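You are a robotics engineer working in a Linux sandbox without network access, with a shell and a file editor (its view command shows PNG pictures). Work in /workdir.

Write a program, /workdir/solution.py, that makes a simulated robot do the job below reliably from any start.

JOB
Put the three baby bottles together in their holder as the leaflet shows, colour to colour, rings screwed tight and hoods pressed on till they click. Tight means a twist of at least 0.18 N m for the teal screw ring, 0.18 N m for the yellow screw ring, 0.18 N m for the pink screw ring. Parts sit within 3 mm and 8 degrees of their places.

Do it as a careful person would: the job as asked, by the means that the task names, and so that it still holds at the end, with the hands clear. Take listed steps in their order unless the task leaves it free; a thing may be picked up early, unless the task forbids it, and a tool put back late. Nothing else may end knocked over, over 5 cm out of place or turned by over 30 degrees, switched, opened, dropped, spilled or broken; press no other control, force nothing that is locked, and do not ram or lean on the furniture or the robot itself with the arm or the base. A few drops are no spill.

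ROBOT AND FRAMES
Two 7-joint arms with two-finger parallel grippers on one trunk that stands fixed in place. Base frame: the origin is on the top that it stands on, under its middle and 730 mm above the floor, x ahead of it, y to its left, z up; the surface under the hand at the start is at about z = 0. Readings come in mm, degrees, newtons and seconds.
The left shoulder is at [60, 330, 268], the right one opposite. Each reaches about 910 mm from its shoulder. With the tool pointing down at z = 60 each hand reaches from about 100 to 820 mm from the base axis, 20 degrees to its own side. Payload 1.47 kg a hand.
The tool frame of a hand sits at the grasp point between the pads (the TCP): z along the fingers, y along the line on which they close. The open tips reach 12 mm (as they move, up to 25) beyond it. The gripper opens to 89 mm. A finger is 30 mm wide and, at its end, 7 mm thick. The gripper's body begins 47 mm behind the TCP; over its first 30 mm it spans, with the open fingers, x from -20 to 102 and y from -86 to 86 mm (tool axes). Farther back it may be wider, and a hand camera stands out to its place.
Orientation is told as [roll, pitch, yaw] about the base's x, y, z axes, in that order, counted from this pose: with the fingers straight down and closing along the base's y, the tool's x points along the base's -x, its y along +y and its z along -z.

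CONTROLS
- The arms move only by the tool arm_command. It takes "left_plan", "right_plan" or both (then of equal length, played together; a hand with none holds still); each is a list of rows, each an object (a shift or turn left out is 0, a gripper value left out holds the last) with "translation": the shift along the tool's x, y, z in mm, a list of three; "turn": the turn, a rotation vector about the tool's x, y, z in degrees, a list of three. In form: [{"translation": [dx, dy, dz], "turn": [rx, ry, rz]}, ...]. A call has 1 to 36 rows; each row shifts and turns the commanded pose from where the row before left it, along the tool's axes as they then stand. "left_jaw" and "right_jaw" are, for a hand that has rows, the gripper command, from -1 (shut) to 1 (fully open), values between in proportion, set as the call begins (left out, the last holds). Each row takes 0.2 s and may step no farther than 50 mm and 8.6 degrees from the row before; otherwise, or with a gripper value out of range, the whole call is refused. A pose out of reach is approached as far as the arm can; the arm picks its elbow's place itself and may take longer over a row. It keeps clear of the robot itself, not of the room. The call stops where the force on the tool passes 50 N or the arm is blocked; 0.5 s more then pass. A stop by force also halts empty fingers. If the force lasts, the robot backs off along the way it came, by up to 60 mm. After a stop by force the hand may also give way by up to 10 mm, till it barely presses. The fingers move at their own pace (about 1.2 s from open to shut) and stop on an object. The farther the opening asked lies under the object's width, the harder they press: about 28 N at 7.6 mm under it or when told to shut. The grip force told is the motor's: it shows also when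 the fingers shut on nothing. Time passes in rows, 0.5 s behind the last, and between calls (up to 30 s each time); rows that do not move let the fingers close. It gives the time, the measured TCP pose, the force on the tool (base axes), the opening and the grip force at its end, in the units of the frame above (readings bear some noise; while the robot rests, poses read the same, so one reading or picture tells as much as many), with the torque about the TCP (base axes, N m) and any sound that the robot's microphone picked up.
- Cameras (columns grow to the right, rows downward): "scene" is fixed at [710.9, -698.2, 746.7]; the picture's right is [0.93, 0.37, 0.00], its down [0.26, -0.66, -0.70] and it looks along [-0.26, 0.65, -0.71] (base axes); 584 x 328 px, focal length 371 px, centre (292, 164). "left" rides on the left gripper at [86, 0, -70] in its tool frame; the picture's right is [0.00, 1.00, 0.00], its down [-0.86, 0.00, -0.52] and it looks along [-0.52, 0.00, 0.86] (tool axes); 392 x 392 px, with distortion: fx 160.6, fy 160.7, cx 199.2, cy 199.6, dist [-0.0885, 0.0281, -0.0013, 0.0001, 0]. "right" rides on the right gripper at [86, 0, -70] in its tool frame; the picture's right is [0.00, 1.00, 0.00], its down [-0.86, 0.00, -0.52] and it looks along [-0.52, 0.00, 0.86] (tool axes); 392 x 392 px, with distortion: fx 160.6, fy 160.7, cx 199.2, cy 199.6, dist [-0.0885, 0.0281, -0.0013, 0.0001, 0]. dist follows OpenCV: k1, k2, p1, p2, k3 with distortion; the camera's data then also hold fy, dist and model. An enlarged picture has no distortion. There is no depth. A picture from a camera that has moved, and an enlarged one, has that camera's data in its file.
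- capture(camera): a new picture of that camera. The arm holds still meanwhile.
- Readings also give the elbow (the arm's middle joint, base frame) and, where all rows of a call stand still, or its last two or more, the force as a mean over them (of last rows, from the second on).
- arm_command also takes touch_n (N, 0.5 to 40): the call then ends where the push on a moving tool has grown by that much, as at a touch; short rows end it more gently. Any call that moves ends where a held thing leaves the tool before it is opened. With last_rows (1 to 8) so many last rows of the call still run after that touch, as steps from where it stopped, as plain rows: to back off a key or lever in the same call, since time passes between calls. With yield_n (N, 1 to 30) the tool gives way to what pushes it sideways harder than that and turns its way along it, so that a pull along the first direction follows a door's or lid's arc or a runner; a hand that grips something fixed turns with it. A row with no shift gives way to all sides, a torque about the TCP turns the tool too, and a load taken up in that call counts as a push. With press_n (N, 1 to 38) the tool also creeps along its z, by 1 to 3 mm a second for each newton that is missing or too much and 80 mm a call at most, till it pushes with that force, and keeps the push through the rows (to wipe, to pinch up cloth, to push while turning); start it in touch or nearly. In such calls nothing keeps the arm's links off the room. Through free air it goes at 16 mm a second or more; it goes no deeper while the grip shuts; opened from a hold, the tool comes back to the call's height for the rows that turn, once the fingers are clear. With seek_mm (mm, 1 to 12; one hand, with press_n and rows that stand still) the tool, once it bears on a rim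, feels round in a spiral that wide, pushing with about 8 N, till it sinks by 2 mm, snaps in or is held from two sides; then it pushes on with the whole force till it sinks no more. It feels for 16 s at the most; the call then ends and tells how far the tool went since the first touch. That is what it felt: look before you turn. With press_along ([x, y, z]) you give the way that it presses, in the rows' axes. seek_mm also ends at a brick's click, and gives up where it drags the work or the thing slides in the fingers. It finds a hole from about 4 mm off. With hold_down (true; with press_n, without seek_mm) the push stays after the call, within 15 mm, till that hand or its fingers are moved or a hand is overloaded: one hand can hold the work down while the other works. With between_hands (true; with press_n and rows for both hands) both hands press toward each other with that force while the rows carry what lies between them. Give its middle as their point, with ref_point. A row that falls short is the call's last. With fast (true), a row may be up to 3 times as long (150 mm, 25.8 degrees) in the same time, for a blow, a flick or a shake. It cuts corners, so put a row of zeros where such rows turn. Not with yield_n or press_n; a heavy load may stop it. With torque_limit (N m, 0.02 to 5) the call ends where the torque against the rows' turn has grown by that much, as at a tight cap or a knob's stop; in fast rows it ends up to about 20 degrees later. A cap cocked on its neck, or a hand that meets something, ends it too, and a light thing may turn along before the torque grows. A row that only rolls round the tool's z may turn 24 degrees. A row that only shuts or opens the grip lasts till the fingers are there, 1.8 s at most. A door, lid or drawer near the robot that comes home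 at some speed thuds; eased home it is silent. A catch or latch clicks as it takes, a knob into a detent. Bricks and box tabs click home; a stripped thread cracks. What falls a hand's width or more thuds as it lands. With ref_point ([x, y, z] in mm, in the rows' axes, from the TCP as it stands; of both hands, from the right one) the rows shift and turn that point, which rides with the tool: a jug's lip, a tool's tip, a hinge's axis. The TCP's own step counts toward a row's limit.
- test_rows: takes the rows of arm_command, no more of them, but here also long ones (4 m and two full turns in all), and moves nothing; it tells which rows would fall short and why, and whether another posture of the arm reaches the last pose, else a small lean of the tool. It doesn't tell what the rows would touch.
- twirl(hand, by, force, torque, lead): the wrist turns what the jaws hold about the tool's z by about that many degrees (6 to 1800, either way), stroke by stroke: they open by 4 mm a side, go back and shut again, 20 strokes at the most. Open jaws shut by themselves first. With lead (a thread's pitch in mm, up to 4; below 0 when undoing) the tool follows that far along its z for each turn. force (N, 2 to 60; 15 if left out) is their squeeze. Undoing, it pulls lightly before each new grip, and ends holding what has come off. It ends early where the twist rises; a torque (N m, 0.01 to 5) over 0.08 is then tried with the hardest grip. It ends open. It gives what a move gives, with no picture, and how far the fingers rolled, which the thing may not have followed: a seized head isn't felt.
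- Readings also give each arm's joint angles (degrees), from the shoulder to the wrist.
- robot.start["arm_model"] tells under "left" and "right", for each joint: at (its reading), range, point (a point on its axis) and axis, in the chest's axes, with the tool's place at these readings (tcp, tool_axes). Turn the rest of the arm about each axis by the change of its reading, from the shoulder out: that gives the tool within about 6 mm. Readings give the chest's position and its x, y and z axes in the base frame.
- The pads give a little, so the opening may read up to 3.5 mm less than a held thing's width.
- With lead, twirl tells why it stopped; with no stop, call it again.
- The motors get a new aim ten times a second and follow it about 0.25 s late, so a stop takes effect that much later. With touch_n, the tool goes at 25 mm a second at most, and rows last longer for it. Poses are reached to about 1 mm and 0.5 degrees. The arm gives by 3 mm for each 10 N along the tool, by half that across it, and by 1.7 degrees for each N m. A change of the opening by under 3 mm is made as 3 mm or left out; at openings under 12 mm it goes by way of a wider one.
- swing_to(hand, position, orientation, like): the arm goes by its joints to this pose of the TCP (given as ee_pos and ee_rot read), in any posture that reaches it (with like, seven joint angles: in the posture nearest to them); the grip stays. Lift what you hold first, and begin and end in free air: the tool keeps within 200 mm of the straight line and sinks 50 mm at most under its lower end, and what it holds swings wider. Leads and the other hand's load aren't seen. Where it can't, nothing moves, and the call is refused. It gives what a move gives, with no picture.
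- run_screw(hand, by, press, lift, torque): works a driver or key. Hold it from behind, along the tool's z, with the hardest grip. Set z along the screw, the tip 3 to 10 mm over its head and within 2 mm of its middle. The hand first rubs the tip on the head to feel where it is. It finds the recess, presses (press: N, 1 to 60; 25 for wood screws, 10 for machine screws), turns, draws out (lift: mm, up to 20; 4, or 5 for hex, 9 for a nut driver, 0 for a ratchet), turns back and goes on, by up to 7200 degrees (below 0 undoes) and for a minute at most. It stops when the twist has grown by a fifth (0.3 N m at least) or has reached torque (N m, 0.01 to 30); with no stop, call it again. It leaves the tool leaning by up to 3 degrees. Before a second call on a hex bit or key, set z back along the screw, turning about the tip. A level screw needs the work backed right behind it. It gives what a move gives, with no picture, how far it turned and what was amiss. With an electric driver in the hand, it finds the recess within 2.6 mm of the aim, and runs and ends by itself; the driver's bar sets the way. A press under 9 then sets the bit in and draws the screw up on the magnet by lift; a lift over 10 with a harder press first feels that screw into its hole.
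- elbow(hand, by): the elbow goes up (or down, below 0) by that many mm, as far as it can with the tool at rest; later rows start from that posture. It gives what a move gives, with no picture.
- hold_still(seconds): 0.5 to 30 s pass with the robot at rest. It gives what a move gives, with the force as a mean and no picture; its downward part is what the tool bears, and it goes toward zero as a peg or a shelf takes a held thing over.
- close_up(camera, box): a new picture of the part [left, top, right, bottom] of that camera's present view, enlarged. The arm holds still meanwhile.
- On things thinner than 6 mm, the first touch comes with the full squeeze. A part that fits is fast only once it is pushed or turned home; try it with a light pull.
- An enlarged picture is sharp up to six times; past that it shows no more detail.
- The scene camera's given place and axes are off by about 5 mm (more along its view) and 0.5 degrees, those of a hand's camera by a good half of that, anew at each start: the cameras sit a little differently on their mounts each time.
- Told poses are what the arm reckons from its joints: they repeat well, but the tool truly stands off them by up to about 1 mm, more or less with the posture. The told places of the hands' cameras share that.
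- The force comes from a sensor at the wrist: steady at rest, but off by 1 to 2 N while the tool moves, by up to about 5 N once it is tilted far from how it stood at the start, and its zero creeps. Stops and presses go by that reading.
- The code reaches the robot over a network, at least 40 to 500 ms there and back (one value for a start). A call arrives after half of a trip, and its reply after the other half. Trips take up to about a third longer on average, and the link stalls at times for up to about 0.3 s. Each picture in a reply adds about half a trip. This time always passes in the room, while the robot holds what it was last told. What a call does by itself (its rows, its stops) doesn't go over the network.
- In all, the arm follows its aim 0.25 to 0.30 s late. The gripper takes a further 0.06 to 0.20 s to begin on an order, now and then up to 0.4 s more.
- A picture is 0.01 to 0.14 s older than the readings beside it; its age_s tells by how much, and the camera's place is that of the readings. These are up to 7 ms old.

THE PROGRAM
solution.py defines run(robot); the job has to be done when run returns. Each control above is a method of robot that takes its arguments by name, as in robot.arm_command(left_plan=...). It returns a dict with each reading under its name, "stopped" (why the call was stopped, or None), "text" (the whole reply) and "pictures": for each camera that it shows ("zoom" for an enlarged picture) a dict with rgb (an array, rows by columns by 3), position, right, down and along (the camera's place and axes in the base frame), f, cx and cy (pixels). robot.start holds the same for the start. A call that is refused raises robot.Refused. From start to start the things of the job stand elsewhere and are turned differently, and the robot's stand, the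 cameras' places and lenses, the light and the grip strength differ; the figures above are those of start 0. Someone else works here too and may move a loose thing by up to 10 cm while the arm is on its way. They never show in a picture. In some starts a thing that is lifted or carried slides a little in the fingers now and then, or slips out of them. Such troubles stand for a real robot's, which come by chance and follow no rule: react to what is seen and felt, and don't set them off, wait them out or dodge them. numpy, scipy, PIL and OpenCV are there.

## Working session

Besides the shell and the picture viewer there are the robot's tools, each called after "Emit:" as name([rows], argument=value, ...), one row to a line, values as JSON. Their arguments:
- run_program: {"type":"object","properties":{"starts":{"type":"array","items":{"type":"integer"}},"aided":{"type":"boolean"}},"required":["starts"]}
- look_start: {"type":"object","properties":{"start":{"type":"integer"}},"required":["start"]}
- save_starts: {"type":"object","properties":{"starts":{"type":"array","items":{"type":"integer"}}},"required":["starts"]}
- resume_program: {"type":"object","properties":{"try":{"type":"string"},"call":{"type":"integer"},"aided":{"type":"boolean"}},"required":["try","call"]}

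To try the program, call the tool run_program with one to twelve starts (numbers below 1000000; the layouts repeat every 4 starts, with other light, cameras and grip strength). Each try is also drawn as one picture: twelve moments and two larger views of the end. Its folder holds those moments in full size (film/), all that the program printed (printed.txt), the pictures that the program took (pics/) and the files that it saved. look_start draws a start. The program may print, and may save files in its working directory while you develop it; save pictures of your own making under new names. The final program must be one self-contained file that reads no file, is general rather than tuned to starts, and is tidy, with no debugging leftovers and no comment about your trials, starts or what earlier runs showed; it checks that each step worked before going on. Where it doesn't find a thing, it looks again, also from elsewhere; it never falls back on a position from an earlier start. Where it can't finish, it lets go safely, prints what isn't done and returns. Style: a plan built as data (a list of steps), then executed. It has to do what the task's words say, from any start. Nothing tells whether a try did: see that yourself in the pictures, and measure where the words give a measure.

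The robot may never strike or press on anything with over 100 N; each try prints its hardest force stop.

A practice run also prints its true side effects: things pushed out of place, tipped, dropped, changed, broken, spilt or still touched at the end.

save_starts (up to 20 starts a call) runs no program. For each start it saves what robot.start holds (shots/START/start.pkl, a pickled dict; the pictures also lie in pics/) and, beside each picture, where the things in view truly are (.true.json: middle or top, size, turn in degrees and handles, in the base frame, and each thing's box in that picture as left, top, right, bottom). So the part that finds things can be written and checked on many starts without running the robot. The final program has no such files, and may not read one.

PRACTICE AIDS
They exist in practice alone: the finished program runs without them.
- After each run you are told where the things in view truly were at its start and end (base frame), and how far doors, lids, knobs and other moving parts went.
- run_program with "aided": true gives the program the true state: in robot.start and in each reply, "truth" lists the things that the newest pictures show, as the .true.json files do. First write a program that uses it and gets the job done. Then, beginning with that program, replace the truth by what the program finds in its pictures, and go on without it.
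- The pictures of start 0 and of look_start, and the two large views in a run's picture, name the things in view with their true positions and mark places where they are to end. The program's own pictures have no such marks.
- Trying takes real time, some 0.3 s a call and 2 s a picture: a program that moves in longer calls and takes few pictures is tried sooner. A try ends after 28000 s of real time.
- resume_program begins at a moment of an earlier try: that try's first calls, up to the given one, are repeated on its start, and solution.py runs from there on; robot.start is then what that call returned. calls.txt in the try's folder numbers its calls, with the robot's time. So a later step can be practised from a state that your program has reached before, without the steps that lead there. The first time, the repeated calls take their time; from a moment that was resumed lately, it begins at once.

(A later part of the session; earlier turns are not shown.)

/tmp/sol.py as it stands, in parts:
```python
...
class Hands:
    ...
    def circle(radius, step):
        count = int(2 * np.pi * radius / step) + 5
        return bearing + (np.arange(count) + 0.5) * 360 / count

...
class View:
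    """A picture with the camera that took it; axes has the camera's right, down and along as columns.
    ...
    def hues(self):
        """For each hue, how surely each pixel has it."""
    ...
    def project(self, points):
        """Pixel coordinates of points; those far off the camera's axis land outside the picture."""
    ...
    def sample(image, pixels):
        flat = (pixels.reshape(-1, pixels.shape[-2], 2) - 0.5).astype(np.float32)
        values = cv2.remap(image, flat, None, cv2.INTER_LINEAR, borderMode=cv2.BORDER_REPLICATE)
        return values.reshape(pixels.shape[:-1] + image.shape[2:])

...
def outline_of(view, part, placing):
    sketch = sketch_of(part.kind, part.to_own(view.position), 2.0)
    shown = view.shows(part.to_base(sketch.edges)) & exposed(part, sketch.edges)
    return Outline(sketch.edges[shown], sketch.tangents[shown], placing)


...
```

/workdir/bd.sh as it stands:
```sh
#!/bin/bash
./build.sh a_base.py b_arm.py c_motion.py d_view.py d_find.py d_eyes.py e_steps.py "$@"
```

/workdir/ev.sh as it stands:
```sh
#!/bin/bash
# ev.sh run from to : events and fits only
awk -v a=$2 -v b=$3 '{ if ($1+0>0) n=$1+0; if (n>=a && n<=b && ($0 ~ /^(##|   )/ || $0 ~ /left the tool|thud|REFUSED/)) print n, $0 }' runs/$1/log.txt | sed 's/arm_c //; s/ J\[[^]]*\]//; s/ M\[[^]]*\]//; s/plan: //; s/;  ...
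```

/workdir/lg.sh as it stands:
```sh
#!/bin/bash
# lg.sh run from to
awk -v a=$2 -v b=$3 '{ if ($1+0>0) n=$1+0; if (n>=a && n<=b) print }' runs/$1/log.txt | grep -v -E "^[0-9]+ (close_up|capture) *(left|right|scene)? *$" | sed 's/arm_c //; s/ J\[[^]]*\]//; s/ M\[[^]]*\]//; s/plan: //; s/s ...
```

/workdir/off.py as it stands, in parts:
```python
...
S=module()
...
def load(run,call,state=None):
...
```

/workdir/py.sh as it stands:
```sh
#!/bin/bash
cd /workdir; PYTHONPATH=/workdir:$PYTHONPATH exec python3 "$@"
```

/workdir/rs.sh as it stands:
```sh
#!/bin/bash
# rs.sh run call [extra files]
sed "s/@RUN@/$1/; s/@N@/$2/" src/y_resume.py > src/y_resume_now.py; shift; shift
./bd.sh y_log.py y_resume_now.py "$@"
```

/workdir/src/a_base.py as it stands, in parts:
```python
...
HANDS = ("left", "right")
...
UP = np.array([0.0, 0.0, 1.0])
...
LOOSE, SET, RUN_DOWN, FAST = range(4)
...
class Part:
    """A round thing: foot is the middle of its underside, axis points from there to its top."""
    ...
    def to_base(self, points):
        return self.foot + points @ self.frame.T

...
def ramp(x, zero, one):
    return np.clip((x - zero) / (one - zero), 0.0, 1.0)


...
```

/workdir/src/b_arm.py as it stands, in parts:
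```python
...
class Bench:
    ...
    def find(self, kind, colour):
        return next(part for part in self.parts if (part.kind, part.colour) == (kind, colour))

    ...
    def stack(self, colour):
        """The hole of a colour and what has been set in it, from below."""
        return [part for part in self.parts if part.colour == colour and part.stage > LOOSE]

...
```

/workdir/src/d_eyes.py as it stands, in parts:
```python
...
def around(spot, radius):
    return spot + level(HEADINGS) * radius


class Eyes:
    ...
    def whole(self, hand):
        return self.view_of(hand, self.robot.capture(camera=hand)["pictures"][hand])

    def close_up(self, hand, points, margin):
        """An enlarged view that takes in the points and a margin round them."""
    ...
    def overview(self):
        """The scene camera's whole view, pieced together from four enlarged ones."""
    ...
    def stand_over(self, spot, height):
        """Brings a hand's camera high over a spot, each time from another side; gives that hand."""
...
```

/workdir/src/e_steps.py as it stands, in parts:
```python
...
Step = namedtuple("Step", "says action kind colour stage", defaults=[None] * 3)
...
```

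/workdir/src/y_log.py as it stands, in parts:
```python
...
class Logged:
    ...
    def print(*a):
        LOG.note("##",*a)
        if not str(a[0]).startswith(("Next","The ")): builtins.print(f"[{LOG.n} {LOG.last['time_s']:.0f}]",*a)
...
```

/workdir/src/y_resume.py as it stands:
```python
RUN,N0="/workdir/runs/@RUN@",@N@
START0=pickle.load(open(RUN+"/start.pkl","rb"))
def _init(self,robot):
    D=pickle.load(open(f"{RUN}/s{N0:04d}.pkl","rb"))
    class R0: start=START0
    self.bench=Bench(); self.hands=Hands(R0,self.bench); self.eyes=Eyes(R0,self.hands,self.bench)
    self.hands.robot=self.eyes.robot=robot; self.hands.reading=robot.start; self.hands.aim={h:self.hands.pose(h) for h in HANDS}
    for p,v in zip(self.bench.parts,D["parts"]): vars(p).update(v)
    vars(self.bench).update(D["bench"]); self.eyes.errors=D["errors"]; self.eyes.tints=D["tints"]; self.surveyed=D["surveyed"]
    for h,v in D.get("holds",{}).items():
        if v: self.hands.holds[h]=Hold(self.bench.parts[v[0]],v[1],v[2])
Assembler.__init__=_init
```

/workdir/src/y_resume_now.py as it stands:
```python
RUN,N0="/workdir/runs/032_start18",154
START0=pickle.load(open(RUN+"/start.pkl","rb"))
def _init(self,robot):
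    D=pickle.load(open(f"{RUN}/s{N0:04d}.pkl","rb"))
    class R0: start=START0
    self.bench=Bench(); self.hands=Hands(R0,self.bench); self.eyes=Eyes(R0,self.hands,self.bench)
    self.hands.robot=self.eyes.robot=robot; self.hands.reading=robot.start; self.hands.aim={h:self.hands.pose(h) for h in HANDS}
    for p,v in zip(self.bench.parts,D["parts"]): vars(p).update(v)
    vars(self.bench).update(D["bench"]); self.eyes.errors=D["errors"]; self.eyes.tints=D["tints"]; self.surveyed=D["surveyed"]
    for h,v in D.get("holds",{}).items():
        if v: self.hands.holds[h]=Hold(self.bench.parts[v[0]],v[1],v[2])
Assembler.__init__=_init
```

```bash
cd /workdir; ./lg.sh 034_start25 508 520 200; echo; ./lg.sh 034_start29 128 153 150 | tail -32
```

```text
508 [799] l {1,jaw: 70} p[422.1,16.8,74.3] r[0.1,-52.0,0.2] F[0.0,-0.4,-0.1] w70.0 g0.1  
509 [801] l {9} p[392.7,16.9,199.0] r[0.0,-51.9,0.2] F[-0.1,-0.2,-0.3] w70.0 g0.1  
## The yellow ring took a twist of 0.30 N m.
## Next: set the pink ring on.
510 [804] l swing  p[486.4,363.3,219.8] r[0.0,-29.8,45.0] F[-0.8,0.1,0.1] w70.0 g0.0  
511 [806] l swing  p[486.3,364.9,109.3] r[0.2,-30.1,45.0] F[-0.4,-0.2,0.2] w70.0 g0.1
   fit_resting ring pink m 2.29 at [438.7, 317.3, 9.1] tilt 0 az -73 err [0.7, 0.3, -0.4] true tilt 0 yaw 1.0
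513 [808] l {2,jaw: 64} p[431.8,310.6,109.3] r[0.1,-30.2,45.0] F[-0.7,0.1,0.1] w64.0 g0.1  
514 [811] l {7,touch_n: 5} p[431.6,310.7,44.1] r[0.2,-30.1,45.0] F[-0.1,-0.3,0.4] w64.0 g0.1  
   fit_resting ring pink m 1.62 at [438.2, 316.5, 8.7] tilt 0 az -88 err [0.2, -0.5, -0.8] true tilt 0 yaw 1.0
516 [813] l {1,jaw: 37} p[431.6,310.2,44.5] r[0.2,-30.1,44.9] F[-0.9,0.1,2.8] w49.7 g28.2  
517 [814] l {2} p[431.8,309.8,45.9] r[-0.1,-30.1,45.0] F[-0.7,0.1,0.8] w47.9 g28.0  1 (left hand): TOUCH
## Trouble: the left hand stopped:  1 (left hand): TOUCH
518 [815] l {4} p[432.0,309.7,45.9] r[-0.1,-30.1,45.0] F[-0.6,-0.2,0.2] w47.9 g28.5  
519 [817] l {3} p[432.2,309.3,154.3] r[-0.1,-30.1,44.9] F[-0.6,-0.2,-0.2] w47.6 g27.9  
## Next: set the pink ring on.
   fit_held ring pink m 1.78 at [440.5, 316.1, 117.7] tilt 1 az -89 err [-0.5, -1.0, -0.8] true tilt 1 yaw 3.0

128 [191] r {1} p[430.7,104.3,98.7] r[0.1,0.1,-45.0] F[0.2,0.2,-0.2] w50.2 g24.5  
129 [192] r {5,touch_n: 3} p[430.6,104.0,96.3] r[0.1,0.1,-45.0] F[-0.3,-0.1,0.3] w50.2 g24.4  3 (right hand): TOUCH
130 [193] r {3} p[430.7,104.2,96.3] r[0.1,0.1,-45.0] F[-0.9,-1.1,3.2] w50.2 g24.7  
131 [194] r {3} p[430.6,104.1,98.6] r[0.1,0.1,-45.0] F[-0.2,0.0,-0.5] w50.2 g24.0  
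132 [195] r {1} p[431.4,103.0,98.4] r[0.1,0.1,-45.0] F[-0.1,0.3,-0.6] w50.2 g24.4  
133 [196] r {5,touch_n: 3} p[431.3,103.2,96.3] r[0.1,0.1,-45.0] F[-0.3,-0.5,0.6] w50.2 g25.2  3 (right hand): TOUCH
134 [198] r {3} p[431.4,103.3,96.2] r[0.1,0.1,-45.0] F[-1.2,-1.5,3.7] w50.2 g24.8  
135 [199] r {3} p[431.6,103.2,97.9] r[0.1,0.1,-45.0] F[0.1,0.3,-0.1] w50.2 g24.7  
136 [200] r {1} p[430.6,102.9,99.0] r[0.2,0.1,-45.0] F[0.2,0.2,-0.2] w50.2 g24.5  
137 [201] r {5,touch_n: 3} p[430.8,102.9,96.3] r[0.1,0.1,-45.0] F[0.0,-0.1,0.3] w50.2 g24.7  3 (right hand): TOUCH
138 [202] r {3} p[430.9,103.0,96.3] r[0.1,0.1,-45.0] F[-1.1,-1.4,3.6] w50.2 g24.6  
139 [203] r {3} p[430.8,102.8,98.9] r[0.1,0.1,-45.0] F[0.0,0.0,-0.2] w50.2 g24.2  
140 [204] r {1} p[429.7,102.3,98.8] r[0.1,0.1,-45.0] F[0.1,0.0,-0.4] w50.2 g24.6  
141 [205] r {5,touch_n: 3} p[429.7,102.0,96.2] r[0.1,0.1,-45.0] F[-0.2,0.3,0.5] w50.2 g24.0  4 (right hand): TOUCH
142 [206] r {3} p[429.8,102.1,96.2] r[0.1,0.1,-45.0] F[-1.4,-1.3,3.8] w50.2 g24.4  
143 [208] r {3} p[430.2,101.7,98.2] r[0.2,0.1,-45.0] F[-0.1,0.5,-0.4] w50.2 g24.5  
144 [208] r {1} p[430.0,101.4,98.4] r[0.5,0.2,-44.9] F[1.1,2.6,-0.9] w50.2 g24.1  
145 [210] r {4,touch_n: 3} p[429.1,101.4,96.3] r[0.4,0.2,-45.0] F[0.4,1.1,0.5] w50.2 g24.3  3 (right hand): TOUCH
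146 [211] r {3} p[429.1,101.6,96.2] r[0.2,0.1,-44.9] F[0.4,2.9,2.4] w50.2 g24.8  
147 [212] r {3} p[429.5,100.8,98.4] r[0.0,0.1,-44.9] F[-0.1,1.8,-1.2] w50.2 g24.7  
148 [213] r {1} p[429.3,101.3,98.4] r[-0.1,-0.1,-44.9] F[0.3,0.3,-0.6] w50.2 g25.0  
149 [214] r {5,touch_n: 3} p[428.7,101.7,96.4] r[-0.1,-0.1,-44.9] F[-0.2,0.1,0.6] w50.2 g24.4  3 (right hand): TOUCH
150 [215] r {3} p[428.7,101.7,96.3] r[0.1,0.0,-44.9] F[0.2,-0.1,3.0] w50.2 g25.0  
151 [216] r {3} p[428.6,101.2,98.3] r[-0.1,-0.1,-44.9] F[0.2,0.5,-0.3] w50.2 g24.5  
152 [217] r {1} p[428.9,100.7,98.2] r[0.2,0.0,-44.9] F[1.0,2.5,-0.5] w50.2 g24.5  
## Trouble: the pink bottle does not go onto the pink hole.
153 [218] r {4} p[428.9,100.6,98.2] r[0.1,0.0,-44.9] F[1.1,2.8,-0.2] w50.2 g24.3  
```

```bash
cd /workdir; ./lg.sh 034_start29 105 124 150 | grep -E "fit_|touch|jaw"; echo; ./lg.sh 034_start28 231 238 170;  ./lg.sh 034_start28 340 348 170; ./lg.sh 034_start28 356 366 170; ./lg.sh 034_start28 392 402 170;
```

```text
   fit_fallen bottle pink m 2.24 at [568.1, -71.5, 9.2] tilt 0 az 88 err [-0.9, -0.5, 0.2] true tilt 0 yaw 45.0
   fit_resting bottle pink m 2.26 at [567.7, -70.9, 9.2] tilt 0 az -57 err [-1.3, 0.1, 0.2] true tilt 0 yaw 45.0
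109 [165] r {2,jaw: 70} p[567.7,-70.8,157.5] r[0.1,-0.1,-90.0] F[0.3,-0.3,0.2] w69.6 g0.1  
110 [168] r {8,touch_n: 5} p[567.8,-71.1,84.5] r[0.1,0.0,-89.9] F[0.1,0.1,0.3] w69.6 g0.1  
   fit_resting bottle pink m 2.28 at [567.8, -70.8, 9.4] tilt 0 az 24 err [-1.2, 0.2, 0.4] true tilt 0 yaw 45.0
112 [171] r {1,jaw: 43} p[567.8,-71.2,84.7] r[0.2,0.0,-89.9] F[0.2,0.1,0.4] w50.2 g23.8  
   fit_held bottle pink m 2.14 at [567.0, -71.1, 72.8] tilt 0 az 103 err [-1.0, 0.1, -0.2] true tilt 0 yaw 45.0
   fit_resting hole pink m 1.76 at [429.3, 102.7, 43.1] tilt 0 az 134 err [-0.2, -0.3, 0.1] true tilt 0 yaw 91.0
   fit_held bottle pink m 1.83 at [428.7, 104.0, 132.9] tilt 0 az -176 err [-1.4, 0.0, -0.1] true tilt 0 yaw 90.0
120 [180] r {9,touch_n: 5} p[430.1,102.5,124.8] r[0.1,0.1,-45.0] F[0.1,0.2,-0.2] w50.2 g24.4  
121 [183] r {13,touch_n: 3} p[430.1,102.7,96.4] r[0.1,0.1,-45.0] F[0.0,0.0,0.6] w50.2 g25.1  12 (right hand): TOUCH

   fit_seated nipple teal m 2.42 at [437.5, -124.3, 115.0] tilt 0 az 97 err [-0.5, -0.2, -0.5] true tilt 0 yaw 83.0
## Next: set a nipple on the yellow bottle.
232 [401] l swing  p[384.4,113.7,188.9] r[0.2,0.0,-133.5] F[0.3,-0.4,-0.4] w49.6 g0.1  
   fit_resting nipple yellow m 2.51 at [432.1, 139.0, 30.0] tilt 114 az 137 err [0.1, 1.2, 1.1] true tilt 114 yaw 177.0
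234 [402] l {2,jaw: 61} p[419.1,150.9,189.1] r[0.1,0.0,-133.1] F[0.5,-0.6,-0.3] w61.7 g0.0  
235 [409] l {15,touch_n: 5} p[418.8,151.5,40.7] r[0.1,0.0,-133.1] F[0.7,-0.3,-0.1] w61.7 g0.2  
236 [411] l {1,jaw: 29} p[421.5,150.2,44.5] r[0.3,0.0,-133.1] F[2.2,-1.4,6.0] w34.1 g15.6  
237 [412] l {4} p[418.1,151.7,105.3] r[0.0,-0.2,-133.0] F[0.8,-0.4,-0.6] w27.9 g0.0  2 (left hand): the held thing left the tool
## Trouble: the left hand stopped:  2 (left hand): the held thing left the tool
238 [414] l {4} p[418.3,151.5,105.3] r[0.0,-0.2,-133.0] F[0.7,-0.3,-0.5] w27.9 g0.0  
340 [641] r swing  p[563.9,-142.9,334.4] r[-0.7,1.9,100.2] F[0.0,0.5,0.4] w49.9 g0.2
341 [643] l swing  p[341.5,147.3,124.7] r[-0.2,30.2,-137.5] F[-0.2,-0.1,-0.5] w65.7 g0.1  
   fit_resting nipple yellow m 2.41 at [381.3, 184.8, 30.3] tilt 114 az 42 err [-0.6, -0.2, 1.3] true tilt 114 yaw -79.0
343 [644] l {2,jaw: 52} p[380.2,183.4,124.3] r[-0.1,29.9,-137.4] F[0.4,-0.4,-0.8] w51.5 g0.0  
344 [648] l {9,touch_n: 5} p[379.7,183.4,43.7] r[0.0,30.0,-137.3] F[0.3,-0.1,-0.7] w51.5 g0.0  
345 [650] l {1,jaw: 22} p[379.4,183.4,43.7] r[0.0,30.0,-137.4] F[0.3,-0.2,-0.2] w40.0 g28.2  
346 [652] l {2} p[379.4,183.6,121.5] r[0.0,30.0,-137.4] F[0.3,-0.5,-0.6] w40.0 g27.7  
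   fit_held nipple yellow m 2.22 at [382.1, 186.1, 108.2] tilt 114 az 42 err [0.3, 1.0, 1.2] true tilt 114 yaw -77.0
348 [654] l swing  p[312.8,185.1,117.8] r[0.2,30.2,-150.0] F[0.6,-0.4,-0.7] w40.0 g27.9  
356 [670] l swing  p[308.5,192.1,124.1] r[0.1,-34.9,-155.1] F[0.4,-0.5,-0.3] w53.9 g0.0  
   fit_resting nipple yellow m 2.68 at [358.7, 216.2, 29.4] tilt 114 az 25 err [-0.2, 0.7, 0.5] true tilt 114 yaw -86.0
358 [672] l {2,jaw: 50} p[377.4,224.6,124.6] r[0.1,-35.0,-155.0] F[0.4,-0.4,-0.5] w49.9 g0.0  
359 [677] l {9,touch_n: 5} p[377.9,225.5,40.8] r[0.1,-35.0,-155.0] F[0.5,-0.2,-0.3] w49.9 g0.1  
360 [679] l {1,jaw: 22} p[377.9,225.4,40.6] r[0.1,-35.0,-155.0] F[0.4,-0.3,-0.3] w39.1 g27.7  
361 [680] l {2} p[377.7,226.1,107.3] r[0.1,-35.0,-155.0] F[0.2,-0.6,-0.8] w39.1 g27.3  
   fit_held nipple yellow m 1.46 at [358.3, 216.8, 95.0] tilt 114 az 25 err [-0.6, 0.4, 0.0] true tilt 115 yaw -91.0
363 [684] r swing  p[433.8,-338.4,374.3] r[4.2,-9.3,82.1] F[0.7,0.0,0.2] w49.9 g0.0  
364 [685] l swing  p[377.8,225.5,170.1] r[0.1,-35.0,-154.9] F[0.3,-0.9,-0.4] w39.1 g28.3  
365 [689] l swing  p[576.7,-105.5,170.6] r[0.3,55.0,90.1] F[0.3,-0.6,-0.2] w39.1 g27.6  
366 [690] l swing  p[576.9,-106.4,107.1] r[0.3,55.0,90.1] F[0.2,-0.6,-0.7] w39.1 g28.1
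392 [737] r {2} p[436.2,-37.8,206.1] r[0.1,-0.5,-45.1] F[-0.2,0.1,0.3] w49.6 g0.1  
   fit_seated nipple yellow m 2.02 at [437.8, -37.8, 115.1] tilt 0 az 153 err [-0.2, 1.2, -0.4] true tilt 0 yaw -116.0
## Next: set a nipple on the pink bottle.
394 [741] l swing  p[315.9,361.3,95.5] r[0.0,0.1,165.1] F[0.6,-0.2,-0.7] w53.3 g0.1  
   fit_resting nipple pink m 2.43 at [366.1, 348.2, 9.4] tilt 0 az -25 err [0.1, 0.2, -0.1] true tilt 0 yaw 90.0
396 [744] l {2,jaw: 50} p[366.3,348.8,95.4] r[0.0,0.1,165.1] F[-0.1,0.0,-0.7] w50.5 g0.0  
397 [747] l {6,touch_n: 5} p[365.2,348.7,40.1] r[0.0,0.1,165.1] F[0.1,-0.6,-0.4] w50.5 g0.1  
   fit_resting nipple pink m 2.24 at [367.1, 347.5, 9.3] tilt 0 az -44 err [1.1, -0.5, -0.2] true tilt 0 yaw 90.0
399 [748] l {1} p[367.7,347.9,39.9] r[0.0,0.1,165.1] F[-0.1,-0.3,-0.5] w50.5 g0.0  
400 [751] l {1,jaw: 22} p[367.7,347.8,40.2] r[0.0,0.1,165.1] F[0.3,-0.4,-0.4] w26.0 g7.7  1 (left hand): the held thing left the tool
## Trouble: the left hand stopped:  1 (left hand): the held thing left the tool
401 [752] r {1,jaw: 66} p[436.5,-37.7,205.9] r[0.1,-0.5,-45.1] F[0.0,0.2,0.4] w65.7 g0.1  
402 [753] r {1} p[436.1,-38.0,218.2] r[0.1,-0.5,-45.1] F[0.1,0.2,0.2] w65.7 g0.0  
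```

```bash
cd /workdir; ./ev.sh 034_start28 779 850 150 | grep -v "##" | head -20; ./ev.sh 034_start28 402 415 150;  ls runs/034_start28/f07[89]* runs/034_start24/f0* runs/034_start26/f00[5-9]*; cat > fv.py <<'E'
"""fv.py: load a saved fit; draw overlays"""
from off import *
import cv2
def loadfit(f):
    D=pickle.load(open(f,"rb")); v=S.View.__new__(S.View); vars(v).update(D["view"]); v.colours=v.colours.astype(np.float32)
    mk=lambda d:S.Part(**d); v.others=[mk(o) for o in v.others]
    part=[mk(q) for q in D["part"]] if isinstance(D["part"],list) else mk(D["part"])
    return v,part,D["args"],mk(D["fit"]),D["truth"]
def draw(v,parts,size=420):
    im=np.clip(v.colours,0,255).astype(np.uint8); k=size/im.shape[1]; im=cv2.resize(im,None,fx=k,fy=k,interpolation=cv2.INTER_CUBIC)
    for p,c in zip(parts,[(0,255,0),(255,0,0),(255,255,255)]):
        pts,_,_=S.outline_of(v,p,None)
        for x,y in v.project(p.to_base(pts))*k: cv2.circle(im,(int(x),int(y)),0,c,-1)
    return im
def sheet(ims,cols,out="/tmp/m.png"):
    h=max(i.shape[0] for i in ims); w=max(i.shape[1] for i in ims); W=np.zeros((h*((len(ims)+cols-1)//cols),w*cols,3),np.uint8)
    for k,i in enumerate(ims): W[k//cols*h:k//cols*h+i.shape[0],k%cols*w:k%cols*w+i.shape[1]]=i
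    cv2.imwrite(out,W[...,::-1])
if __name__=="__main__":
    ims=[]
    for f in sys.argv[1:]:
        v,_,_,fit,_=loadfit(f); ims.append(draw(v,[fit],340))
    sheet(ims,3)
E
./py.sh fv.py runs/034_start28/f0784* runs/034_start28/f0795* runs/034_start24/f0046* runs/034_start27/f0364* runs/034_start27/f0411* runs/034_start26/f0083*
```

```text
782 scan for 1 found 1 ['hood pink [396.0, 456.0, 36.0] tilt 90 m 0.50']
784 fallen hood pink m 1.64 at [391.9, 454.6, -0.0] tilt 0 az 111 err [0.9, -4.4, -0.0] true tilt 180 yaw 15.0
784 fallen hood pink m 2.07 at [395.8, 449.7, 8.7] tilt 18 az 119 err [1.2, -2.6, 7.5] true tilt 180 yaw 15.0
786 resting hood pink m 2.34 at [395.8, 449.7, 8.7] tilt 18 az 119 err [1.1, -2.6, 7.5] true tilt 180 yaw 15.0
789 resting hood pink m 0.98 at [393.8, 454.3, 5.8] tilt 15 az 124 err [-0.8, 0.4, 4.9] true tilt 180 yaw 15.0
793 scan for 1 found 1 ['hood pink [392.0, 460.0, 36.0] tilt 90 m 0.43']
795 fallen hood pink m 1.71 at [388.0, 458.1, 0.0] tilt 0 az 138 err [-3.0, -0.9, 0.0] true tilt 180 yaw 15.0
797 resting hood pink m 1.35 at [388.1, 457.5, 0.0] tilt 0 az 115 err [-2.9, -1.5, 0.0] true tilt 180 yaw 15.0
800 resting hood pink m 1.09 at [387.4, 457.3, 0.0] tilt 0 az 116 err [-3.6, -1.7, 0.0] true tilt 180 yaw 15.0
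804 held hood pink m 1.42 at [388.6, 458.3, 40.7] tilt 1 az -149 err [-2.7, -0.9, 1.7] true tilt 180 yaw 15.0
806 resting ring pink m 1.66 at [438.6, 49.2, 100.0] tilt 0 az 132 err [-0.4, 0.2, -0.5] true tilt 0 yaw -71.0
808 held hood pink m 1.57 at [438.7, 50.5, 183.4] tilt 0 az -79 err [-1.3, 2.3, 2.4] true tilt 179 yaw -75.0
813 held hood pink m 1.37 at [439.1, 50.0, 223.5] tilt 1 az 110 err [-3.0, 4.3, 1.5] true tilt 178 yaw -75.0
815 resting ring pink m 1.78 at [438.6, 48.9, 100.0] tilt 0 az 120 err [-0.4, -0.1, -0.5] true tilt 0 yaw -71.0
817 held hood pink m 1.50 at [439.1, 47.5, 183.3] tilt 1 az 106 err [-2.0, 3.8, 2.3] true tilt 177 yaw -75.0
822 held hood pink m 1.27 at [437.2, 52.5, 222.5] tilt 1 az 108 err [-5.8, 8.7, -7.5] true tilt 172 yaw -75.0
824 resting ring pink m 1.52 at [438.8, 49.3, 100.0] tilt 0 az -116 err [-0.2, 0.3, -0.5] true tilt 0 yaw -71.0
826 held hood pink m 1.17 at [438.5, 48.7, 183.0] tilt 1 az 108 err [-2.6, 10.0, -7.0] true tilt 171 yaw -90.0
831 held hood pink m 1.28 at [439.3, 48.6, 231.8] tilt 0 az -77 err [-2.7, 10.5, -6.2] true tilt 167 yaw -90.0
833 resting ring pink m 1.53 at [438.7, 49.0, 100.0] tilt 0 az -179 err [-0.3, 0.0, -0.5] true tilt 0 yaw -71.0
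404 ## Next: set a nipple on the pink bottle.
406 resting nipple pink m 2.43 at [366.5, 348.5, 9.3] tilt 0 az -48 err [0.5, 0.5, -0.2] true tilt 0 yaw 86.0
409 resting nipple pink m 2.46 at [366.7, 348.1, 9.2] tilt 0 az -51 err [0.7, 0.1, -0.3] true tilt 0 yaw 86.0
412 held nipple pink m 2.78 at [367.0, 349.0, 60.1] tilt 1 az 163 err [-0.2, 0.1, -0.4] true tilt 0 yaw 86.0
414 414 [774] l swing p[438.6,102.6,206.9] r[-0.1,-0.4,90.0] F[0.4,-0.6,-0.6] w22.0 g0.0 stopped (left hand): the held thing left the tool
414 ## Trouble: the left hand stopped: stopped (left hand): the held thing left the tool.
runs/034_start24/f0046_fit_fallen_bottle.pkl
runs/034_start26/f0053_fit_fallen_bottle.pkl
runs/034_start26/f0076_fit_seated_bottle.pkl
runs/034_start26/f0083_fit_fallen_bottle.pkl
runs/034_start26/f0086_fit_resting_bottle.pkl
runs/034_start26/f0095_fit_seated_bottle.pkl
runs/034_start28/f0784_fit_fallen_hood.pkl
runs/034_start28/f0789_fit_resting_hood.pkl
runs/034_start28/f0795_fit_fallen_hood.pkl
```

View /tmp/m.png

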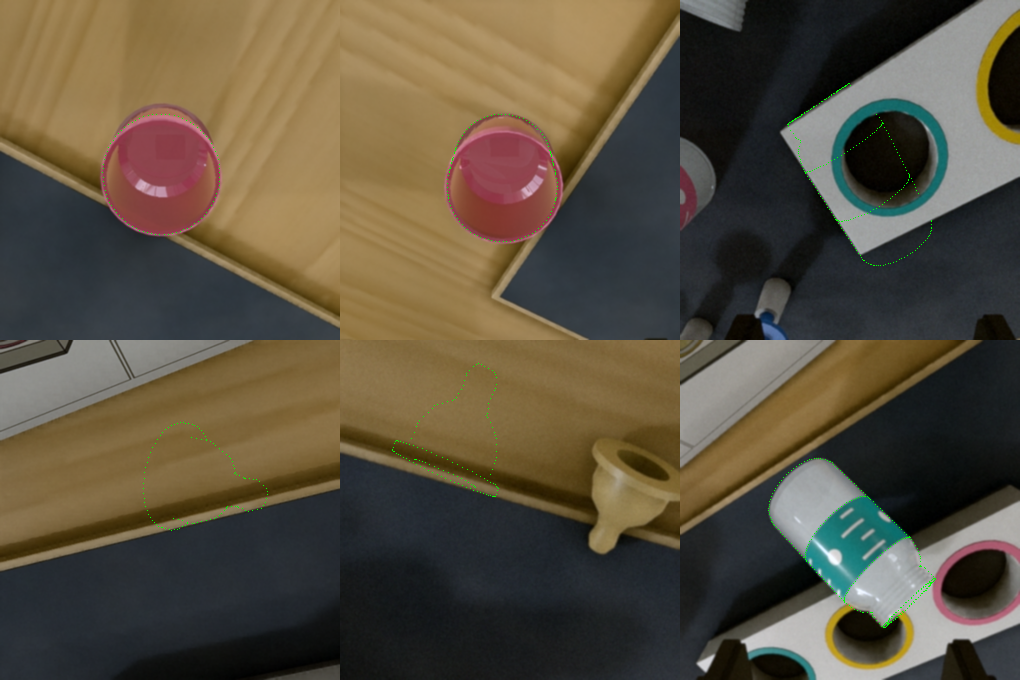

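```bash
cd /workdir; cat > src/y_shoot.py <<'E'
def _shoot(self,part):
    E,B=self.eyes,self.bench; E.overview(); p=B.find(KIND,COLOUR); p.lost=True; spot=np.array(SPOT,float); rng=np.random.default_rng(0)
    self.hands.holds=dict.fromkeys(HANDS)
    for q in B.parts: q.held=False
    def save(v,name):
        v=copy(v); v.__dict__.pop("hues",None); v.colours=np.clip(v.colours,0,255).astype(np.uint8)
        pickle.dump(dict(view=dict(vars(v),others=[vars(o) for o in v.others]),part=vars(p),args=(),fit=vars(p),truth=LOG.truth),open(f"v_{name}.pkl","wb"))
    for k in range(6):
        try:
            s=spot+np.r_[rng.normal(size=2)*8,0]; h=E.stand_over(s,170); save(E.close_up(h,replace(p,foot=s-15*UP).bounds,40),f"near{k}")
            s=spot+np.r_[rng.normal(size=2)*90,0]; h=E.stand_over(s,300); save(E.close_up(h,around(s,210),0),f"wide{k}"); save(E.whole(h),f"whole{k}")
            if k%3==0: save(E.overview(),f"scene{k}")
        except Trouble as t: print(t)
    raise SystemExit
def make_plan(): return [Step("shoot",_shoot,"hood","pink",FAST)]
E
ls runs/034_start22/s0* runs/034_start27/s0* runs/034_start28/s07* | xargs -n1 basename | tr '\n' ' '; echo 'KIND,COLOUR,SPOT="nipple","teal",(397,324,11)' > src/y_par.py; sed -i 's/    raise SystemExit/    B.find("hood","pink").stage=FAST; p.lost=False/' src/y_shoot.py
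```

```text
s0000.pkl s0024.pkl s0047.pkl s0072.pkl s0092.pkl s0112.pkl s0142.pkl s0162.pkl s0182.pkl s0202.pkl s0254.pkl s0283.pkl s0302.pkl s0316.pkl s0317.pkl s0000.pkl s0023.pkl s0043.pkl s0063.pkl s0083.pkl s0105.pkl s0129.pkl s0147.pkl s0170.pkl s0204.pkl s0223.pkl s0243.pkl s0268.pkl s0285.pkl s0304.pkl s0332.pkl s0339.pkl s0364.pkl s0373.pkl s0387.pkl s0390.pkl s0411.pkl s0426.pkl s0718.pkl s0730.pkl s0749.pkl s0761.pkl s0784.pkl s0795.pkl 
```

```bash
cd /workdir; ./rs.sh 034_start22 202 y_par.py y_shoot.py; python3 -c "import solution"
```

```text
(no output)
```

Emit:
resume_program(try="runs/034_start22", call=220, aided=true)

```text
start 22: the program ran to its end; ended at 396 s after 46 calls; force stops 0; side effects: none; picture: runs/035_start22/film.png
truly, at the start (base frame, mm): bottle holder middle [404.0, -66.0, 26.0], turned 135.0 degrees; teal vented bottle middle [577.0, -317.0, 57.0], turned 135.0 degrees; vent tube middle [595.0, -180.0, 43.0], turned 135.0 degrees; bottle nipple middle [200.0, 34.0, 29.0], turned 135.0 degrees; yellow vented bottle middle [637.0, -378.0, 57.0], turned 135.0 degrees; vent tube middle [655.0, -240.0, 43.0], turned 135.0 degrees; bottle nipple middle [140.0, 94.0, 29.0], turned 135.0 degrees; pink vented bottle middle [517.0, -257.0, 57.0], turned 135.0 degrees; vent tube middle [715.0, -300.0, 43.0], turned 135.0 degrees; bottle nipple middle [80.0, 154.0, 29.0], turned 135.0 degrees; teal screw ring middle [140.0, 214.0, 20.0], turned 45.0 degrees; teal bottle hood middle [324.0, 157.0, 33.0], turned 45.0 degrees; yellow screw ring middle [260.0, 94.0, 20.0], turned 45.0 degrees; yellow bottle hood middle [264.0, 217.0, 33.0], turned 45.0 degrees; pink screw ring middle [200.0, 154.0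, 20.0], turned 45.0 degrees; pink bottle hood middle [204.0, 278.0, 33.0], turned 45.0 degrees
truly, at the end (base frame, mm): bottle holder middle [405.0, -66.0, 26.0], turned 135.0 degrees; teal vented bottle middle [465.0, -126.0, 63.0], turned 150.0 degrees; vent tube middle [465.0, -126.0, 85.0], turned 165.0 degrees; bottle nipple middle [407.0, 298.0, 12.0], turned 104.0 degrees; yellow vented bottle middle [405.0, -66.0, 63.0], turned 165.0 degrees; vent tube middle [406.0, -66.0, 85.0], turned 118.0 degrees; bottle nipple middle [140.0, 94.0, 29.0], turned 135.0 degrees; pink vented bottle middle [344.0, -5.0, 63.0], turned 150.0 degrees; vent tube middle [344.0, -5.0, 85.0], turned 150.0 degrees; bottle nipple middle [80.0, 154.0, 29.0], turned 135.0 degrees; teal screw ring middle [140.0, 214.0, 20.0], turned 45.0 degrees; teal bottle hood middle [324.0, 157.0, 33.0], turned 45.0 degrees; yellow screw ring middle [260.0, 94.0, 20.0], turned 45.0 degrees; yellow bottle hood middle [264.0, 217.0, 33.0], turned 45.0 degrees; pink screw ring middle [200.0, 154.0, 20.0], turned 45.0 degrees; pink bottle hood middle [204.0, 278.0, 33.0], turned 45.0 degrees
[248 395] All three bottles are put together.
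[248 395] real: 63 s, cpu 3 s
```

```bash
cd /workdir; echo 'KIND,COLOUR,SPOT="nipple","yellow",(309,384,17)' > src/y_par.py; ./rs.sh 034_start27 304 y_par.py y_shoot.py
```

```text
(no output)
```

Emit:
resume_program(try="runs/034_start27", call=324, aided=true)

```text
start 27: the program ran to its end; ended at 651 s after 42 calls; force stops 0; side effects: none; picture: runs/036_start27/film.png
truly, at the start (base frame, mm): bottle holder middle [443.0, 129.0, 26.0], turned 89.0 degrees; teal vented bottle middle [383.0, -170.0, 57.0], turned 89.0 degrees; vent tube middle [494.0, -87.0, 43.0], turned 89.0 degrees; bottle nipple middle [371.0, 345.0, 29.0], turned 89.0 degrees; yellow vented bottle middle [382.0, -255.0, 57.0], turned 89.0 degrees; vent tube middle [493.0, -172.0, 43.0], turned 89.0 degrees; bottle nipple middle [373.0, 430.0, 29.0], turned 89.0 degrees; pink vented bottle middle [384.0, -85.0, 57.0], turned 89.0 degrees; vent tube middle [492.0, -257.0, 43.0], turned 89.0 degrees; bottle nipple middle [374.0, 515.0, 29.0], turned 89.0 degrees; teal screw ring middle [459.0, 514.0, 20.0], turned -1.0 degrees; teal bottle hood middle [546.0, 343.0, 33.0], turned -1.0 degrees; yellow screw ring middle [456.0, 344.0, 20.0], turned -1.0 degrees; yellow bottle hood middle [548.0, 428.0, 33.0], turned -1.0 degrees; pink screw ring middle [458.0, 429.0, 20.0], turned -1.0 degrees; pink bottle hood middle [549.0, 513.0, 33.0], turned -1.0 degrees
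truly, at the end (base frame, mm): bottle holder middle [443.0, 129.0, 26.0], turned 89.0 degrees; teal vented bottle middle [442.0, 43.0, 63.0], turned -127.0 degrees; vent tube middle [442.0, 43.0, 85.0], turned -149.0 degrees; bottle nipple middle [442.0, 43.0, 135.0], turned 103.0 degrees; yellow vented bottle middle [444.0, 129.0, 63.0], turned 179.0 degrees; vent tube middle [445.0, 130.0, 85.0], turned 85.0 degrees; bottle nipple middle [309.0, 384.0, 17.0], turned 92.0 degrees; pink vented bottle middle [444.0, 215.0, 63.0], turned 134.0 degrees; vent tube middle [444.0, 215.0, 85.0], turned -123.0 degrees; bottle nipple middle [374.0, 515.0, 29.0], turned 89.0 degrees; teal screw ring middle [459.0, 514.0, 20.0], turned -1.0 degrees; teal bottle hood middle [546.0, 343.0, 33.0], turned -1.0 degrees; yellow screw ring middle [456.0, 344.0, 20.0], turned -1.0 degrees; yellow bottle hood middle [548.0, 428.0, 33.0], turned -1.0 degrees; pink screw ring middle [458.0, 429.0, 20.0], turned -1.0 degrees; pink bottle hood middle [549.0, 513.0, 33.0], turned -1.0 degrees
[346 650] All three bottles are put together.
[346 650] real: 63 s, cpu 3 s
```

```bash
cd /workdir; cat > /tmp/t.py <<'E'
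from fv import *
ims=[]
for r in ("035_start22","036_start27"):
    for n in ("near0","near3","wide0","scene0"):
        v,p,_,_,T=loadfit(f"runs/{r}/v_{n}.pkl"); im=draw(v,[],300) if n!="scene0" else None
        if im is None:
            c=v.project(np.array([[407,298,12.] if "22" in r else [309,384,17.]]))[0].astype(int); im=np.clip(v.colours,0,255).astype(np.uint8); im=cv2.resize(im[max(c[1]-50,0):c[1]+50,c[0]-50:c[0]+50],(300,300),interpolation=cv2.INTER_CUBIC)
        ims.append(im)
sheet(ims,4)
E
./py.sh /tmp/t.py
```

```text
(no output)
```

View /tmp/m.png

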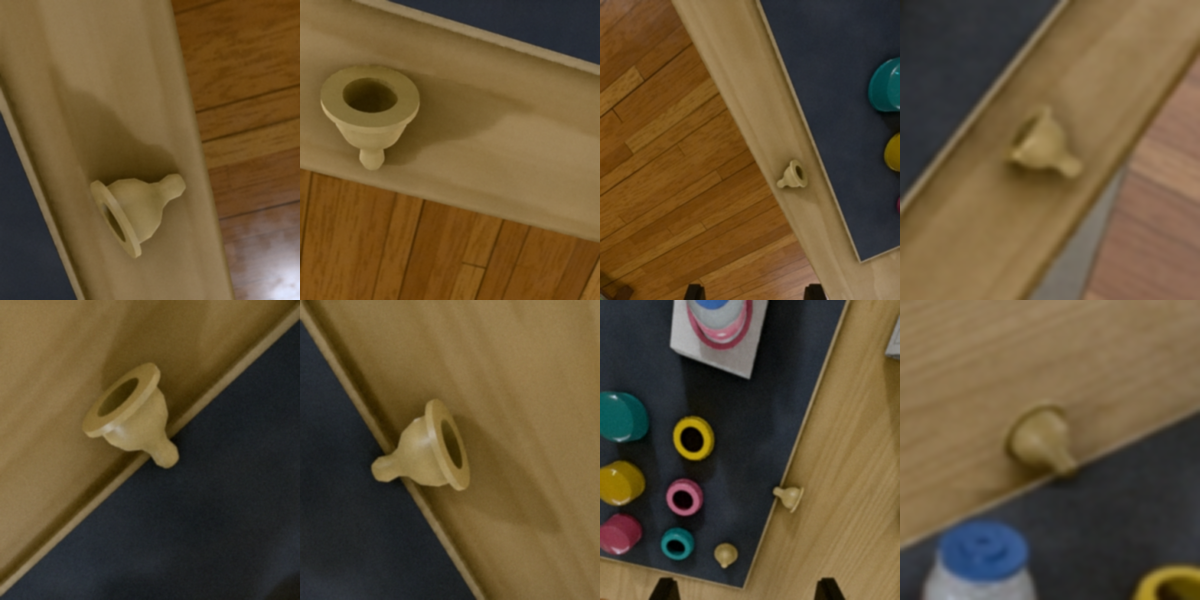

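```bash
cd /workdir; cat > /tmp/t.py <<'E'
from fv import *
def lumpy(v):
    sc=v.focal[0]*max(-v.axes[2,2],.3)/(v.position[2]-20)
    g=cv2.GaussianBlur(np.log(v.colours.mean(2)+20),(0,0),max(.5,.8*sc)); gy,gx=np.gradient(g); gx*=sc; gy*=sc
    T=np.stack([gx*gx,gx*gy,gy*gy],-1); T/=(T[...,0]+T[...,2])[...,None]+0.03**2
    a,b,c=cv2.split(cv2.GaussianBlur(T.astype(np.float32),(0,0),10*sc)); return (a+c)/2-np.hypot((a-c)/2,b),sc
ims=[]
for r,P in (("035_start22",[407,298,12.]),("036_start27",[309,384,17.])):
    for n in ("near0","wide0","whole1","scene0"):
        v,p,_,_,T=loadfit(f"runs/{r}/v_{n}.pkl"); L,sc=lumpy(v); w=cv2.GaussianBlur(v.hues["tan"],(0,0),8*sc)
        print(r,n,round(sc,2),v.sample(L,v.project(np.array([P]))),v.sample(w,v.project(np.array([P]))))
        im=np.clip(v.colours*.6,0,255); im[...,2]=np.clip(S.ramp(L,.03,.1)*S.ramp(w,.4,.7)*255+im[...,2],0,255); im=im.astype(np.uint8); k=300/im.shape[0]
        im=cv2.resize(im,None,fx=k,fy=k,interpolation=cv2.INTER_AREA); ims.append(im[:,:300] if im.shape[1]==300 else im[:,110:410])
sheet(ims,4)
E
./py.sh /tmp/t.py; grep -h "fit_held hood" runs/032*/log.txt | awk '{print $5}' | sort -n | awk '{a[NR]=$1} END{print a[1],a[3],a[int(NR/2)],a[NR]}'; ls runs/03*/f*fallen* runs/028*/f*fallen* | wc -l
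```

```text
035_start22 near0 2.61 [0.2] [1.]
035_start22 wide0 0.76 [0.2] [1.]
035_start22 whole1 0.39 [0.1] [1.]
035_start22 scene0 0.58 [0.2] [1.]
036_start27 near0 2.55 [0.2] [0.9]
036_start27 wide0 0.75 [0.2] [1.]
036_start27 whole1 0.39 [0.1] [1.]
036_start27 scene0 0.64 [0.2] [1.]
1.92 1.98 2.42 2.77
108ls: cannot access 'runs/028*/f*fallen*': No such file or directory
```

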